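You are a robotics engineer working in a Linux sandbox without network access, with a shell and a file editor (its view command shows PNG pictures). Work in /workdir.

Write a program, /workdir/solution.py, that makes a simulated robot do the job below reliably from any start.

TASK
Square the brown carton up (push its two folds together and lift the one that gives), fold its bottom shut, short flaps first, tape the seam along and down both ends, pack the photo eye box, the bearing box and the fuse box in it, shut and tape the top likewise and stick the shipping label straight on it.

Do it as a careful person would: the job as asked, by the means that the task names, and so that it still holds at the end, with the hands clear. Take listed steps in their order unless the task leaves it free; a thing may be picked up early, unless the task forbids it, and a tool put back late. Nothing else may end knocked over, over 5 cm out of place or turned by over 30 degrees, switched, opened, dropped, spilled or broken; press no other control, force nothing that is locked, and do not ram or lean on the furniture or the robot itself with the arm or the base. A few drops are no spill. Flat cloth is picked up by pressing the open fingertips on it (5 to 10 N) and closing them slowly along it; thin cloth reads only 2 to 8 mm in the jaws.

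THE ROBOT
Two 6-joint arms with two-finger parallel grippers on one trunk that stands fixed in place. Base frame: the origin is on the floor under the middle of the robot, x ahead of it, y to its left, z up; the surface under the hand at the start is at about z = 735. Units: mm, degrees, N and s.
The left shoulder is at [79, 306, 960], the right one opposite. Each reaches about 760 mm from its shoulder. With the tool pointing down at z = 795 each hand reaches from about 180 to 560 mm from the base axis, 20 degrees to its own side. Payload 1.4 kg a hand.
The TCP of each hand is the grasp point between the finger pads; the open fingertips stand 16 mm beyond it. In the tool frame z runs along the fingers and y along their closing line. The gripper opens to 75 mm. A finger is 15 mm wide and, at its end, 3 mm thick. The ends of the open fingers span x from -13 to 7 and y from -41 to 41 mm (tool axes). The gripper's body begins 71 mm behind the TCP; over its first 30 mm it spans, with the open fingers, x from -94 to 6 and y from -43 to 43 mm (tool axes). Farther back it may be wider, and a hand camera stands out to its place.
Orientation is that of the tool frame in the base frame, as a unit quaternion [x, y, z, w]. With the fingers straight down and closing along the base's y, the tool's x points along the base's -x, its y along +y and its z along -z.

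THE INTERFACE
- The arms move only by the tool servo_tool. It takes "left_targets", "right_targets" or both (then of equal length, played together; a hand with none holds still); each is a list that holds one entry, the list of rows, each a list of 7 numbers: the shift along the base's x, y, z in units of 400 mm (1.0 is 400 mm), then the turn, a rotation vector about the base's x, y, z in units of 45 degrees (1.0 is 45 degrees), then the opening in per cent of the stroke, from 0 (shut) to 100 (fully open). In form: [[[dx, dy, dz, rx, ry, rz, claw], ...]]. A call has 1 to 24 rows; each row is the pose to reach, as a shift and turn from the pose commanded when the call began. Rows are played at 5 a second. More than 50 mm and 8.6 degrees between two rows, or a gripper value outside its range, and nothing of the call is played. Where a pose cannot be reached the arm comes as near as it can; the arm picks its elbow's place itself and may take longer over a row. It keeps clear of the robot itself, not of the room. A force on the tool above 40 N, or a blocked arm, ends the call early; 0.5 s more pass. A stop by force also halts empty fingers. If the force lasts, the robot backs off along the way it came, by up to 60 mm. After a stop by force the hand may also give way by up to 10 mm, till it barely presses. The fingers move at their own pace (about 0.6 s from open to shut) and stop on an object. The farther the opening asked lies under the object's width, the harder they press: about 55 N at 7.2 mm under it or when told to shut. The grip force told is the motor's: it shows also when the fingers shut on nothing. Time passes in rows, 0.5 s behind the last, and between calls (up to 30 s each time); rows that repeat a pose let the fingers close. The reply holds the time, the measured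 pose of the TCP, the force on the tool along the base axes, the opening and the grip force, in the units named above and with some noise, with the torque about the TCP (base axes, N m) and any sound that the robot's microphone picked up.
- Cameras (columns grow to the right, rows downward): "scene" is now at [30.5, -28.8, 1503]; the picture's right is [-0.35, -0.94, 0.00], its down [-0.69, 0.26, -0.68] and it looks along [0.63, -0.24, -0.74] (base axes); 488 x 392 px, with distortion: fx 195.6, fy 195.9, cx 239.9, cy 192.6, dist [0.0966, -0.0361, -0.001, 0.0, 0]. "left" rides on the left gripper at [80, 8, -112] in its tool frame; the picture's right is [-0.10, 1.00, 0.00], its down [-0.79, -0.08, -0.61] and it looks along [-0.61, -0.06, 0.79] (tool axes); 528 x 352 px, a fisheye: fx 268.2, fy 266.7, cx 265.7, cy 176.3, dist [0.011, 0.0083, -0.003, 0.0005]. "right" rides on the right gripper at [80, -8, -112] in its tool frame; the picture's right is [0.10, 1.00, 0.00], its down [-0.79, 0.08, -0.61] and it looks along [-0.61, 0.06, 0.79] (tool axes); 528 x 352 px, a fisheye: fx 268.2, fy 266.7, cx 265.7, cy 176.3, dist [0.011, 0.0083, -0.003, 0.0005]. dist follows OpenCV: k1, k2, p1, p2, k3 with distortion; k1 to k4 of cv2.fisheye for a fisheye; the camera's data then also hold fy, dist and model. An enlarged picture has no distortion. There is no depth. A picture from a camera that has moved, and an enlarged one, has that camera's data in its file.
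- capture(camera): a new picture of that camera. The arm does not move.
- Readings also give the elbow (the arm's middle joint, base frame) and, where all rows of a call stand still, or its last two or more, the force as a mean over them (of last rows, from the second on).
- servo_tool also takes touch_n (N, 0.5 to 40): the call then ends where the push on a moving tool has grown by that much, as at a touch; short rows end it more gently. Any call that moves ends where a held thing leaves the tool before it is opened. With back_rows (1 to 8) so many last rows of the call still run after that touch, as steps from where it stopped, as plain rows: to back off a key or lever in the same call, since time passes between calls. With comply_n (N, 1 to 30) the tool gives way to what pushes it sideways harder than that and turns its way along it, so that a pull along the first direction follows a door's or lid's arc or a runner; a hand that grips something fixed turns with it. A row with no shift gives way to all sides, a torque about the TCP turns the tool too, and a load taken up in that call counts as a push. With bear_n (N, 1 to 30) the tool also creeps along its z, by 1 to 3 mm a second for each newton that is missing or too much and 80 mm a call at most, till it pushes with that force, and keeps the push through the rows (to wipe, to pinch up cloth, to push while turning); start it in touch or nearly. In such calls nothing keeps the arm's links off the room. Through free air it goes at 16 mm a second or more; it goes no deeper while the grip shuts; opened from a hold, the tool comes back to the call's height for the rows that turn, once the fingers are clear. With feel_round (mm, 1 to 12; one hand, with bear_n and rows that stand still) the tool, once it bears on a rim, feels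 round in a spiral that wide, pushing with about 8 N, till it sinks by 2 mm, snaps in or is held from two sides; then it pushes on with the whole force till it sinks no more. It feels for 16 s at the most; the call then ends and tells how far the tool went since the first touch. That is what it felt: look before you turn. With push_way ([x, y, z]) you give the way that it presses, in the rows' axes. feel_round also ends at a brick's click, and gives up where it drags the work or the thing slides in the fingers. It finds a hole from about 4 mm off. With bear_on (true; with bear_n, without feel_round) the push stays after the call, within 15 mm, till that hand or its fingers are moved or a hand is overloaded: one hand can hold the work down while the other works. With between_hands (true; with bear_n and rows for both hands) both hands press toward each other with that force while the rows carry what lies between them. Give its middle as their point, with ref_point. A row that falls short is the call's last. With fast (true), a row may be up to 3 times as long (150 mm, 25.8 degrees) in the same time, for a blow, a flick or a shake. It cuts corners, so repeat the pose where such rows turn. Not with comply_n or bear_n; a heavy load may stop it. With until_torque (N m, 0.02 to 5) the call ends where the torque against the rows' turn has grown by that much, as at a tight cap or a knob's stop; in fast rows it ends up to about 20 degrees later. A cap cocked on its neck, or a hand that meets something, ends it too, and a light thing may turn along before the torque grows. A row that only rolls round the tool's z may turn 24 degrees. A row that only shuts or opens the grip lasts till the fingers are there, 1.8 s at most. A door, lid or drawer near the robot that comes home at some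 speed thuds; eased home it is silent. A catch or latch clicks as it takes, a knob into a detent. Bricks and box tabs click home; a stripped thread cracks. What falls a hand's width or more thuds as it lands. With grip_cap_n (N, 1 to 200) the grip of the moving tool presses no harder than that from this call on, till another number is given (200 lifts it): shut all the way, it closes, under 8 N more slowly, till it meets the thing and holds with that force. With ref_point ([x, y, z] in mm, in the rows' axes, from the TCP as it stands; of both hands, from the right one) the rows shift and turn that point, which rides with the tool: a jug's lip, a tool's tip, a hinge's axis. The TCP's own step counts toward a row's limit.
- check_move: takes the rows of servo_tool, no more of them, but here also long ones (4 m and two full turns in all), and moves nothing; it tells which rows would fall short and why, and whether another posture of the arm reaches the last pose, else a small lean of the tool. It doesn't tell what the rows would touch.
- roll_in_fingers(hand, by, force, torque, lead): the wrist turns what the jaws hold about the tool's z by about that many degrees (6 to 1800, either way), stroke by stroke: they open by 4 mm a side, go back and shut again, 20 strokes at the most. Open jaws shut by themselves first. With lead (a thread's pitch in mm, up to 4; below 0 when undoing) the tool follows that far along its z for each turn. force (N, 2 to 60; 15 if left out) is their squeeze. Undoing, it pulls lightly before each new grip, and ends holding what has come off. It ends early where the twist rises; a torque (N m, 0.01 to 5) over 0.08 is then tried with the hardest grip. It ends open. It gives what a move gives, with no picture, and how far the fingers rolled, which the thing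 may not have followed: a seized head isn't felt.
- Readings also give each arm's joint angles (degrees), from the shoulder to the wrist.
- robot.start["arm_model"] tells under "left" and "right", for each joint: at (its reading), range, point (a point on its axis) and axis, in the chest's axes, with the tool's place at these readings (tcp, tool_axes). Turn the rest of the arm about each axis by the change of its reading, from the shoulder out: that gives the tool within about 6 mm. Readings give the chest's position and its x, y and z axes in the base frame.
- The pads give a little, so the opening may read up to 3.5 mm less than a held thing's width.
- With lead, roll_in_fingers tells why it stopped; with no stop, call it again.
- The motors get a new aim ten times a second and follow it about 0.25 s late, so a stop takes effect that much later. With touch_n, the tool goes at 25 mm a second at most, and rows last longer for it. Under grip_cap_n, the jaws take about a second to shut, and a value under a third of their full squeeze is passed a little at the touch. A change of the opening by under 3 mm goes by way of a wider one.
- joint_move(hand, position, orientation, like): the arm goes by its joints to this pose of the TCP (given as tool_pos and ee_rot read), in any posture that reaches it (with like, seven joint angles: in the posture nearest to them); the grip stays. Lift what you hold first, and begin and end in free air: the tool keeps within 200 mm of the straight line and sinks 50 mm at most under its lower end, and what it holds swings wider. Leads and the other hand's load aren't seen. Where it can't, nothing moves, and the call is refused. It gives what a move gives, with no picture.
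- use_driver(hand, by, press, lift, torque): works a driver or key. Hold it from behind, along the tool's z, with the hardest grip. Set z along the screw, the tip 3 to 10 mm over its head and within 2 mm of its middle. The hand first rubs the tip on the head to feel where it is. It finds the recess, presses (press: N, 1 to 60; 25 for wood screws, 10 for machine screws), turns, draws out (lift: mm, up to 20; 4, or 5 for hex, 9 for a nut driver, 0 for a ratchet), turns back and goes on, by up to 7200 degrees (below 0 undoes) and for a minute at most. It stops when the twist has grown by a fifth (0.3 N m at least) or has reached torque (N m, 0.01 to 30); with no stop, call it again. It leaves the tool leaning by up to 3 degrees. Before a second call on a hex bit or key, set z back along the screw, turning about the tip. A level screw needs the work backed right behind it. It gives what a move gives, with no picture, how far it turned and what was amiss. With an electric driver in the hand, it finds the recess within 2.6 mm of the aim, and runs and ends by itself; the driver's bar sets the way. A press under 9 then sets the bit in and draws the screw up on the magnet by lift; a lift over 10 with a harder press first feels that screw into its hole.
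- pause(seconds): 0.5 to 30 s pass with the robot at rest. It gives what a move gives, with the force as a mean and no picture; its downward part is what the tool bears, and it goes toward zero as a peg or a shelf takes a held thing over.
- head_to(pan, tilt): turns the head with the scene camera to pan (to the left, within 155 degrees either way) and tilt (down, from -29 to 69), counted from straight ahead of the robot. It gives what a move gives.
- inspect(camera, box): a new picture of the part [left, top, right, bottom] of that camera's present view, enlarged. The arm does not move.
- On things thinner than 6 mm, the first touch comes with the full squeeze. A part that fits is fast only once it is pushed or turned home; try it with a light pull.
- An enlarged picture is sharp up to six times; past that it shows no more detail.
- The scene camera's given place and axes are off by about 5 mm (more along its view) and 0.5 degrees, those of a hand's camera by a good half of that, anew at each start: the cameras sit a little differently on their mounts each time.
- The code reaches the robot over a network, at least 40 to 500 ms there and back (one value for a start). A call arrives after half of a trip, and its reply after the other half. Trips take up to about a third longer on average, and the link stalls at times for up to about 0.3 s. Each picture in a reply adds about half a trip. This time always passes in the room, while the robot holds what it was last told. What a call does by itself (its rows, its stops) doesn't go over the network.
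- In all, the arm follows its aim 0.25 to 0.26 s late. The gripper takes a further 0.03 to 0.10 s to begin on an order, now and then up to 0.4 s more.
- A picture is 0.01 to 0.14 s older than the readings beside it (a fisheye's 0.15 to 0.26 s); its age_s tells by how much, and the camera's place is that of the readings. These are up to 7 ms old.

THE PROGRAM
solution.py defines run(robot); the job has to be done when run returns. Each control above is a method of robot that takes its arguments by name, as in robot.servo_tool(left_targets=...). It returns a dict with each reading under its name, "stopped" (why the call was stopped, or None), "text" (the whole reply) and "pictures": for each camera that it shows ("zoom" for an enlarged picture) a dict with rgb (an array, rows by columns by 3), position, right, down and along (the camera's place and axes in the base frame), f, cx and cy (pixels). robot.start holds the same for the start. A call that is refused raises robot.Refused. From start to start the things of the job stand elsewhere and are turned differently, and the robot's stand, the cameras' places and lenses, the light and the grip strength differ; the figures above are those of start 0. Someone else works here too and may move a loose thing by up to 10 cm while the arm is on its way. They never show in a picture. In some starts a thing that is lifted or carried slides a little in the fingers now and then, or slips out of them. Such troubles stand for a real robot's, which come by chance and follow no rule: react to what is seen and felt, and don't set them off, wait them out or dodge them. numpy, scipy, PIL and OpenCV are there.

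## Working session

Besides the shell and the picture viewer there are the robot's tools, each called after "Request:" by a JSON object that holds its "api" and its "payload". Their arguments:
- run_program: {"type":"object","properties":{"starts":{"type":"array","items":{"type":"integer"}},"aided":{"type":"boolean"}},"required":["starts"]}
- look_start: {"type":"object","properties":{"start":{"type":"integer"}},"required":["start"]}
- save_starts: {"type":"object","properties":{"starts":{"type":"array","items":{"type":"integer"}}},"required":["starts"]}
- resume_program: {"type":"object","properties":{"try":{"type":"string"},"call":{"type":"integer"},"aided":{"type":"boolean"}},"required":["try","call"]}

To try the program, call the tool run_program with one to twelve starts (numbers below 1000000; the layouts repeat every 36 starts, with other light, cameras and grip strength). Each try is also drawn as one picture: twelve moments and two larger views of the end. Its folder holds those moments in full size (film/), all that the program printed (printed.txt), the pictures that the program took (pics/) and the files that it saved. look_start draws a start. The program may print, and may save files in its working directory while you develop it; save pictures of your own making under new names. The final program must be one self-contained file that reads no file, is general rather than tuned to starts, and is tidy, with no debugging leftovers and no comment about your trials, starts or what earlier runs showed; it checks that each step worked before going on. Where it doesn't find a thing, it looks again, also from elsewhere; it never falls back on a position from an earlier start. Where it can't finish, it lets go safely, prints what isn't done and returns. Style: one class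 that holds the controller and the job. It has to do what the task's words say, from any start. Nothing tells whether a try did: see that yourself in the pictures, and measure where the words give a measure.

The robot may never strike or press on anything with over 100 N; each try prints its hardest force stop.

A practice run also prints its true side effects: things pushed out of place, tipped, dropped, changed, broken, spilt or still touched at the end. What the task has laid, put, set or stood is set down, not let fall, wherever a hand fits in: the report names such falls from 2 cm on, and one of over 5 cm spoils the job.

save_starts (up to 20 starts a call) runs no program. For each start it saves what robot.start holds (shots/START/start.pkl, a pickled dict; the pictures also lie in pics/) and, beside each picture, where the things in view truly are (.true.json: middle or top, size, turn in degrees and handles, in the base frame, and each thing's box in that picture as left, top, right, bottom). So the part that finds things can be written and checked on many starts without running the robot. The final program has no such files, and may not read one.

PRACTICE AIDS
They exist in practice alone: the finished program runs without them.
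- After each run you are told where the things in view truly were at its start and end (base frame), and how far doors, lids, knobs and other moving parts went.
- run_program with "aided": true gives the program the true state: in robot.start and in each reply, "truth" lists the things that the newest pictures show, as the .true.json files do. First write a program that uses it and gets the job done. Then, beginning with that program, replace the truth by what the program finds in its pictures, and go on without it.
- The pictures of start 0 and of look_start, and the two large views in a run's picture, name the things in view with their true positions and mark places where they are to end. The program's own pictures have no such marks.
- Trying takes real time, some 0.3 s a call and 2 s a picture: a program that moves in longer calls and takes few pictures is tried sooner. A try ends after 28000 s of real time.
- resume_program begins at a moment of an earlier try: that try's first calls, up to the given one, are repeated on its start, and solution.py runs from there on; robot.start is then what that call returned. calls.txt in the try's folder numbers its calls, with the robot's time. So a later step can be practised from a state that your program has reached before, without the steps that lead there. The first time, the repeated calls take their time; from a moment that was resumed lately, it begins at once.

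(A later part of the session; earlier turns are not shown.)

View /workdir/v/m.png

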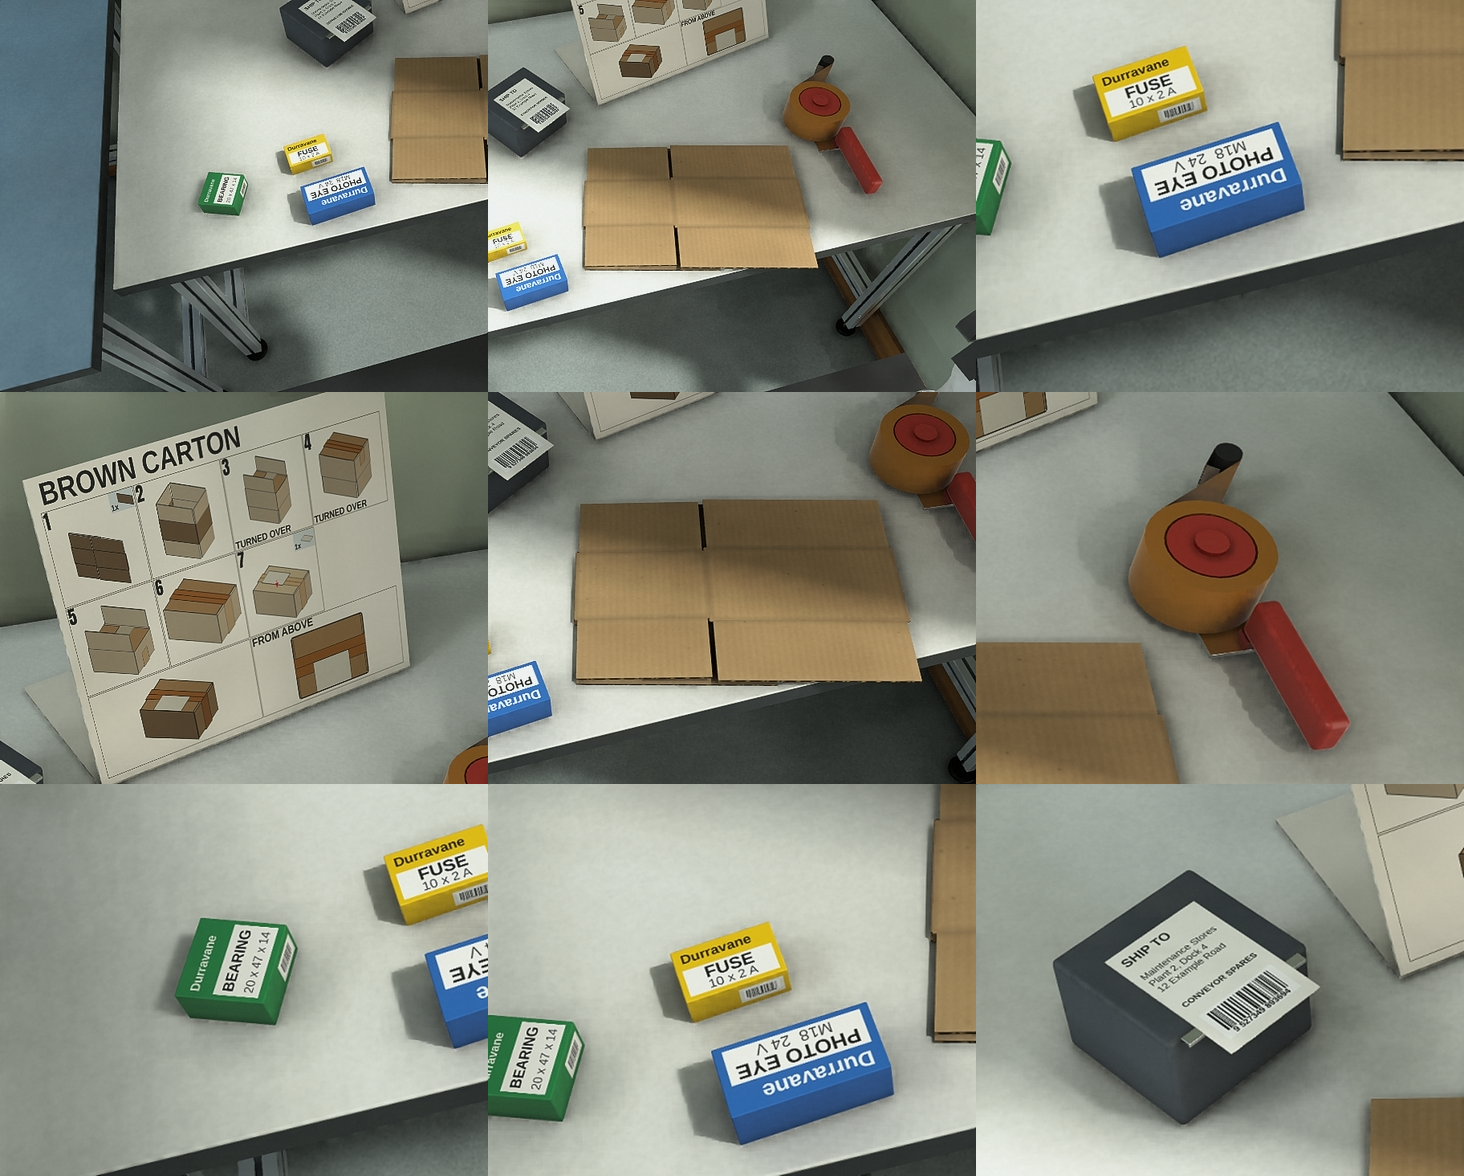

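```bash
cd /workdir && for f in src/*.py; do awk -v f=$(basename $f | cut -c1) 'length > 120 {print f":"NR":"$0}' $f; done
```

```text
c:73:GUN_REST, HANDLE = 29., 22.                          # height of its middle when it lies on the table; width of its handle
c:75:GUN = [('red', np.vstack([block((-150, -21.5), (-28.5, -7.5), (-14, 14)), block((-148, -23.5), (-26, -10), (-16, 16))])),
c:101:    'label': [('white', ring(42, 28, FEEDER_HEIGHT), 1), ('white', block((0, 35, 70), (-49, 49), [FEEDER_HEIGHT]), -.75),
c:122:                score = score + weight / len(points) * maps[colour, round(z, -1)][border + i:i - border, border + j:j - border]
d:24:HULLS = {'label': [block((-34, 86), (-61, 61), (0, FEEDER_HEIGHT + 4)), block((-58, -34), (-39, 39), (0, FEEDER_HEIGHT + 4))],
d:86:        trials = best[random.integers(len(best), size=count)] + random.normal(size=(count, len(spread))) * spread / 1.9 ** k
d:198:                                              {15: 0, -15: 0, 0: 0, 30: 1, -30: 1, 42: 3, -42: 3}, {0: 0, 55: 1, -55: 1}):
d:216:        angle, push = columns(*[(FLAT, 0)] * 5, (FLAT, 4), (FLAT, 9), (FLAT, 14), (FLAT, 19), (3, 22), (6, 22), (10, 22),
d:241:                                               {0: 0, 40: 2} if hand == pusher else {0: 0, 40: 1, 50: 3}, {90: 0, -90: 0}):
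d:248:    """Open fingertips squeeze the carton's middle, take it along and tip it away from the robot, by a quarter turn or none.
d:256:                                   (1, after, 83, 7), (1, after, 83, 0), (30, after + 5, 70, 0), (50, after + 70, 55, 0))
d:260:    for cost, (cone, first, roll) in styles({34: 0, 44: 1, 54: 4}, dict.fromkeys((30, 15, 45, 60, 0), 0), {90: 0, -90: 0}):
d:291:                                 *((a, 56 - a / 26, 1.5) for a in (0, 10, 20, 35, 50, 70, 90, 110, 120, 130, 140, 150, 162)),
d:299:    action = [(cost, split(moved(ACROSS, sided(hand, way(shift(x) @ finger @ aim(0, lean, roll), width, forces))), 2, 4, 6, 19))
d:300:              for cost, (lean, roll, x) in styles({8: 0, -5: 0, 20: 1, 32: 3}, {0: 0, 180: 0}, {-35: 0, -15: 0, 10: 0, 35: 0, 55: 1})]
d:309:    angle, radius, off = columns((0, 85, 50), (0, 55, 10), *((a, 55, 3) for a in (0, 7, 14, 22, 30, 40, 40, 50, 60, 70, 80)),
d:313:    return [(cost, split(sided(hand, way(shift(0, y, z) @ aim(azimuth - 90, tilt, roll), 0, inward * push[:, None])), 2, 14))
d:326:            for cost, (azimuth, tilt, roll) in styles({-65: 0, -80: 0, -50: 2}, {48: 0, 40: 2}, {0: 0, 45: .5, -45: .5})]
d:331:    """The hand's pose on the handle of the tape gun. If it leans to the side, the gun turns with it as the fingers shut."""
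d:344:    return load_of(grip, 4.5, (10, -3, -3), ROLLER, [(38, 8.5, 0, 56), (*ROLLER, 28), (-135, -18, 0, 20), (-80, -18, 0, 20)])
d:358:    far_edge = [(wall, -9, 76, -1, 0), (wall, 5, 74, -1, 0), (119, 18, 72, -.5, 0), (107, top + 1, 70, -.5, 0), (97, top, 70, -.5, .7)]
d:360:    second_part = [(20, top, 67, 0, 9), (-40, top, 55, 0, 9), (-80, top, 47, 0, 8), (-98, top, 45, 0, 7), (-98, top, 45, 0, 7),
d:362:    near_edge = [(-129, -14, low, 0, .4), (-wall, -17, low, 2, .4), (-wall, -20, low, 5.5, .4), (-wall, -23, low, 5.5, .4)]
d:364:    cut = [*((-wall, last, handle, 2.5, 1) for handle in (50, 55, 60)), (-wall, last, 64, 3.5, 1), (-wall, last + 6, 70, 3.5, 1)]
d:376:    rise, width, shares = columns((45, 52, 0), (0, 52, 0), (0, 0, 0), *((0, 0, k / 10) for k in range(1, 11)), (0, 52, 1), (45, 52, 1))
d:383:    return split(way(shift(z=np.array([rise, rise / 2, 0, 0, 6, rise])) @ grip, (width, width, width, 0, 0, 0)), 1, 3, 4)
d:426:                                             {(25, 0): 0, (42, 0): 0, (5, 180): 0, (25, 180): 0, (-18, 180): 1, (-35, 180): 3}):
d:428:        action.append((cost, [way(turn(Z, direction) @ shift(x, 0, up) @ turn(X, side) @ aim(0, tilt, roll), 22, shares=shares)]))
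d:459:    x, z, width = columns((-110, 60, 34), (-92, 10, 34), (-67, 0, 34), (-43, -1, 34), (-43, -1, 0), (-47, 15, 0), (-67, 45, 0),
d:466:    x, z, width = columns((-19, 95, 0), (-21, 50, 0), (-35, 30, 0), (-42, 9, 0), (-42, 9, 10), (-73, 15, 10), (-85, 40, 10))
d:480:    x, y, z, push = columns((*spots[0], 60, 0), *((*spot, z, push) for spot in spots for z, push in ((12, 0), (0, 6), (0, 6), (12, 0))),
e:9:YAWS = {'carton': range(0, 360, 6), 'tape gun': range(0, 360, 6), 'label': range(-60, 61, 6), 'leaflet': range(-40, 41, 4)}
e:35:        self.mounts = {hand: inverse(self.read_pose(hand)) @ view_of(robot.start['pictures'][hand])['pose'] for hand in SIDE}
e:77:        moments = np.cross(direct(frames[6], load.point), forces) + np.cross(direct(frames[6], load.centre), load.weight * Z)
e:81:        return joints - self.errors[hand][:6] - sag(frames) + give * (MOST_LAG / np.maximum(lag, MOST_LAG))[..., None], lag
e:89:        """Whether a stop came of empty fingers leaving the card, or of the friction in an arm that is where it should be."""
e:104:            shares = length(steps[:, :3]) / step, length(steps[:, 3:]) / 7, abs(np.diff(route[:, :6], axis=0)).max(1) / 7
e:106:        return {hand: np.vstack([route[0], *(np.linspace([*a[:6], b[6]], b, n + 1)[1:] for a, b, n in zip(route, route[1:], cuts))])
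e:110:        """Plays the first of the rows. Gives how many were done, why they were stopped, and by how far hands fell short."""
e:173:        """The joints stick: repeats a way till it ends where it should along these axes. Gives the shift that this took."""
e:222:            blocks = [self.table(), *self.blocks(self.places), *(b for q in others for b in self.arm_blocks(other, q[:6] + self.errors[other][:6]))]
e:227:                bowed = start[:6] + t * (goal - start)[:6] + sin(180 * t) * bends[..., :6] + sin(360 * t) * bends[..., 6:]
e:232:                frames = [shift(*self.errors[hand][6:9]) @ frame for frame in arm_frames(hand, path + self.errors[hand][:6])]
e:320:        edge = np.minimum(corners[..., 0].min(-1) - max(self.near - OVERHANG, TRUNK_FRONT), self.left - corners[..., 1].max(-1))
f:49:            place = min((settle(view, shape, guess)[0] for guess in (place, opposite)), key=lambda guess: slot_light(view, guess))
f:69:                scans = [scan(view, MARKS[name], xs, (-850, self.left), YAWS.get(name, range(0, 180, 6))) for view in views]
f:71:                view = score > .4 and (self.close_up(name, place) or view.get('model') == 'fisheye' and self.close_up(name, place, view))
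f:115:        joints = joints[(room > 8) & (margin > 55) & (origin(poses)[:, 2] > TABLE + 120) & (poses[:, 2, 2] < -.55)][:150]
f:118:            chosen = np.vstack([chosen, joints[length((joints[:, None] - chosen) * (2, 1, 1, 1, 1, .7)).min(1).argmax()]])
f:129:            return np.concatenate([*(weight @ six_of(pose) for weight, pose in zip(weights, poses)), heights, errors / usual])
f:135:        shape = [piece for name in set(MARKS) - {'leaflet'} for piece in placed(on_table(*self.places[name]), self.shape_of(name))]
f:162:            yield self.zoom(middle, 900), place + block(range(-120, 121, 40), range(-120, 121, 40), (-40, -20, 0, 20, 40))
f:166:        """The place and angle near these with which shape(values) suits a picture best, and the share of its outline met."""
f:172:        """Measures the carton, which may be askew, and tells which of these shapes it has; without any, it has kept its own."""
f:175:            matches = [self.match(view, lambda values: placed(on_table(*values[:3]) @ shear(values[3]), shape), guesses, 0)
f:190:            values, share = max((self.match(view, shape, guesses, corner) for corner in (8, 45, 90)), key=lambda pair: pair[1])
f:205:        """Checks with the camera of the hand that has come for a thing that it still lies there. Gives the shift to make."""
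f:239:        """The share of the seam that looks more deeply coloured than the card beside it, in the last picture of the carton."""
f:252:        place = fit(lambda values: [(view, shape(values))], guesses[np.argmax(scores)], (10, 10, 10), (12, 8, 4, 2, 2))[0]
f:257:        above = [(cost, [way(shift(z=230) @ aim(*style))]) for cost, style in styles(dict.fromkeys(range(0, 360, 30), 0), {0: 0, 20: 1})]
g:19:        """Puts back what the hands hold, and takes them clear. A hand that can't move yet is tried again after the other."""
g:29:                    self.follow({hand: way(shift(z=np.array([0, max(60 * (tip[2, 3] < 1000), *over, 0)])) @ tip, width)})
g:76:        """Sets down what the hand holds; place is where that then lies on the table. A box that catches is tried to each side."""
g:105:        """Carries a box to the spot on the table with the least drawback; if no hand gets round it, it is only pushed free."""
g:117:                    return (self.effort([(hand, putting(box, grip))], spots) + self.clutter(name, on_table(*spots.T)[:, None])
g:156:        points = block(np.linspace(hull[0, 0] + 28, hull[7, 0] - 28, 5), np.linspace(hull[0, 1] + 28, hull[7, 1] - 28, 4), [0])
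g:162:            left, right = (np.array([self.rate(hand, action, start, stop).min() for action in actions]) for hand in SIDE)
g:164:            costs = left[:, None] + right + dread(apart - 60, 40) + dread(leftward - 110, 20) + lopsided / 12 + 12 * (1 - share)
g:167:        self.approach({hand: [urged(*self.plan(hand, actions[k], start, stop), 2.3)] for hand, k in zip(SIDE, chosen)}, 14)
g:185:        """Takes the standing carton toward a place: between both hands, or by a long flap if that is allowed and easier."""
g:187:        stops = np.vstack([goal, *(start + share * (goal - start) + block((0, -30), (0, -45, 45), [0]) for share in (.75, .5, .3))])
g:189:        costs = [self.effort(self.both(tipping, *motion), start, stops) + dread(48 - abs(stops[:, 2] - start[2]), 4) for motion in motions]
g:217:        plans = {hand: self.plan(hand, action, self.places['carton'], goal) for hand, action in self.both(tipping, *motion)}
g:227:        """The first stops of the carton's two ways to these places, straight and by the near edge, and the ways' costs."""
g:236:            return (self.effort(works, places, boxes=boxes) + wishes(places, boxes) + self.passages(places, boxes)[1].min(0)
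g:263:        """The drawback of a box at any spots, for the carton's way by stop to goal and for the hands at their works there."""
g:269:            for middles in hand_balls(on_table(*goal) @ whole.poses, whole.widths, np.vstack([FINGER_BALLS, HAND_BALLS])):
g:395:        return gun_grip(*GUN_GRIPS[best][1][:2]), [moved(on_table(*place), whole) for whole in action[best][1]], costs.min()
g:457:        """Takes the gun behind the carton and gives the phases of taping; if it slides far in the fingers, it is taken anew."""
g:472:        """Rolls the tape up the far wall; where it is not heard to run, a little to the side. Gives the phases for that line."""
g:486:        """Runs the gun on and cuts the tape; the left hand gives way once that holds the flaps. Tells if it ran in one piece."""
h:6:            fits = [(min(cost for cost, _ in action), k, action) for k, action in enumerate(packing(box, grip) for grip in grips) if action]
h:19:                balls, radii = self.arm_balls(self.posture(hand, whole.poses)[1], whole.widths, np.vstack([FINGER_BALLS, HAND_BALLS]))
h:41:        """A function of the carton's places: the costs of the options, and last that of laying the box elsewhere first."""
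h:48:            return np.column_stack([packs + straight(places), packs.min(1) + detour + np.minimum(anyhow(places).min(1), 25)])
h:53:        costs = {name: self.packing_costs(name, self.packing_options(name), detour) for name in BOXES if name in self.places}
h:87:        """The grips that peel best, each for both halves of the top: their own cost, the hand, the grip and the label's frame."""
h:97:            return [corners for joints in self.posture(hand, chain(stick[2:]).poses[[0, -1]])[0] for corners in self.arm_blocks(hand, joints)]
h:100:            return peels(places).T + [cost + self.effort([(hand, sticking(frame, grip))], places) for cost, hand, grip, frame in options]
h:103:            pins = {hand: self.effort([(OTHER[hand], pinning(options[0][3] @ shift(y=-30))[::4])], places) for hand in SIDE}
h:155:        shut = [('fold the short flaps', self.fold_short_flaps), ('fold the long flaps and tape the seam', self.tape_shut)]
h:157:                ('square the carton up', self.square_up), ('stand it bottom up', self.stand_up), *((f'{name} of the bottom', step) for name, step in shut),
h:161:                ('put the tape gun back', self.return_gun), ('lay the label on', self.lay_label), ('press the label on', self.press_label)]
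```

```bash
cd /workdir && cat ed.py; python -c "import black" ; python -c "import yapf"; python -c "import autopep8"; python -c "import pyflakes"; python --version
```

```text
import sys
def sub(f, a, b, n=1):
    p='/workdir/'+(f if '.' in f else [x for x in ['src/'+y for y in sorted(__import__('os').listdir('/workdir/src'))] if x[4]==f][0])
    s=open(p).read()
    if s.count(a)!=n: print('!!',f,s.count(a),repr(a[:70])); return
    open(p,'w').write(s.replace(a,b))
def swap(f, start, end, new):
    """replace from start marker up to (not including) end marker"""
    p='/workdir/'+(f if '.' in f else [x for x in ['src/'+y for y in sorted(__import__('os').listdir('/workdir/src'))] if x[4]==f][0])
    s=open(p).read()
    if s.count(start)!=1: print('!!',f,s.count(start),repr(start[:70])); return
    i=s.index(start); j=s.index(end,i+len(start)) if end else len(s)
    open(p,'w').write(s[:i]+new+s[j:])
Python 3.13.15Traceback (most recent call last):
  File "<string>", line 1, in <module>
    import black
ModuleNotFoundError: No module named 'black'
Traceback (most recent call last):
  File "<string>", line 1, in <module>
    import yapf
ModuleNotFoundError: No module named 'yapf'
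Traceback (most recent call last):
  File "<string>", line 1, in <module>
    import autopep8
ModuleNotFoundError: No module named 'autopep8'
Traceback (most recent call last):
  File "<string>", line 1, in <module>
    import pyflakes
ModuleNotFoundError: No module named 'pyflakes'
```

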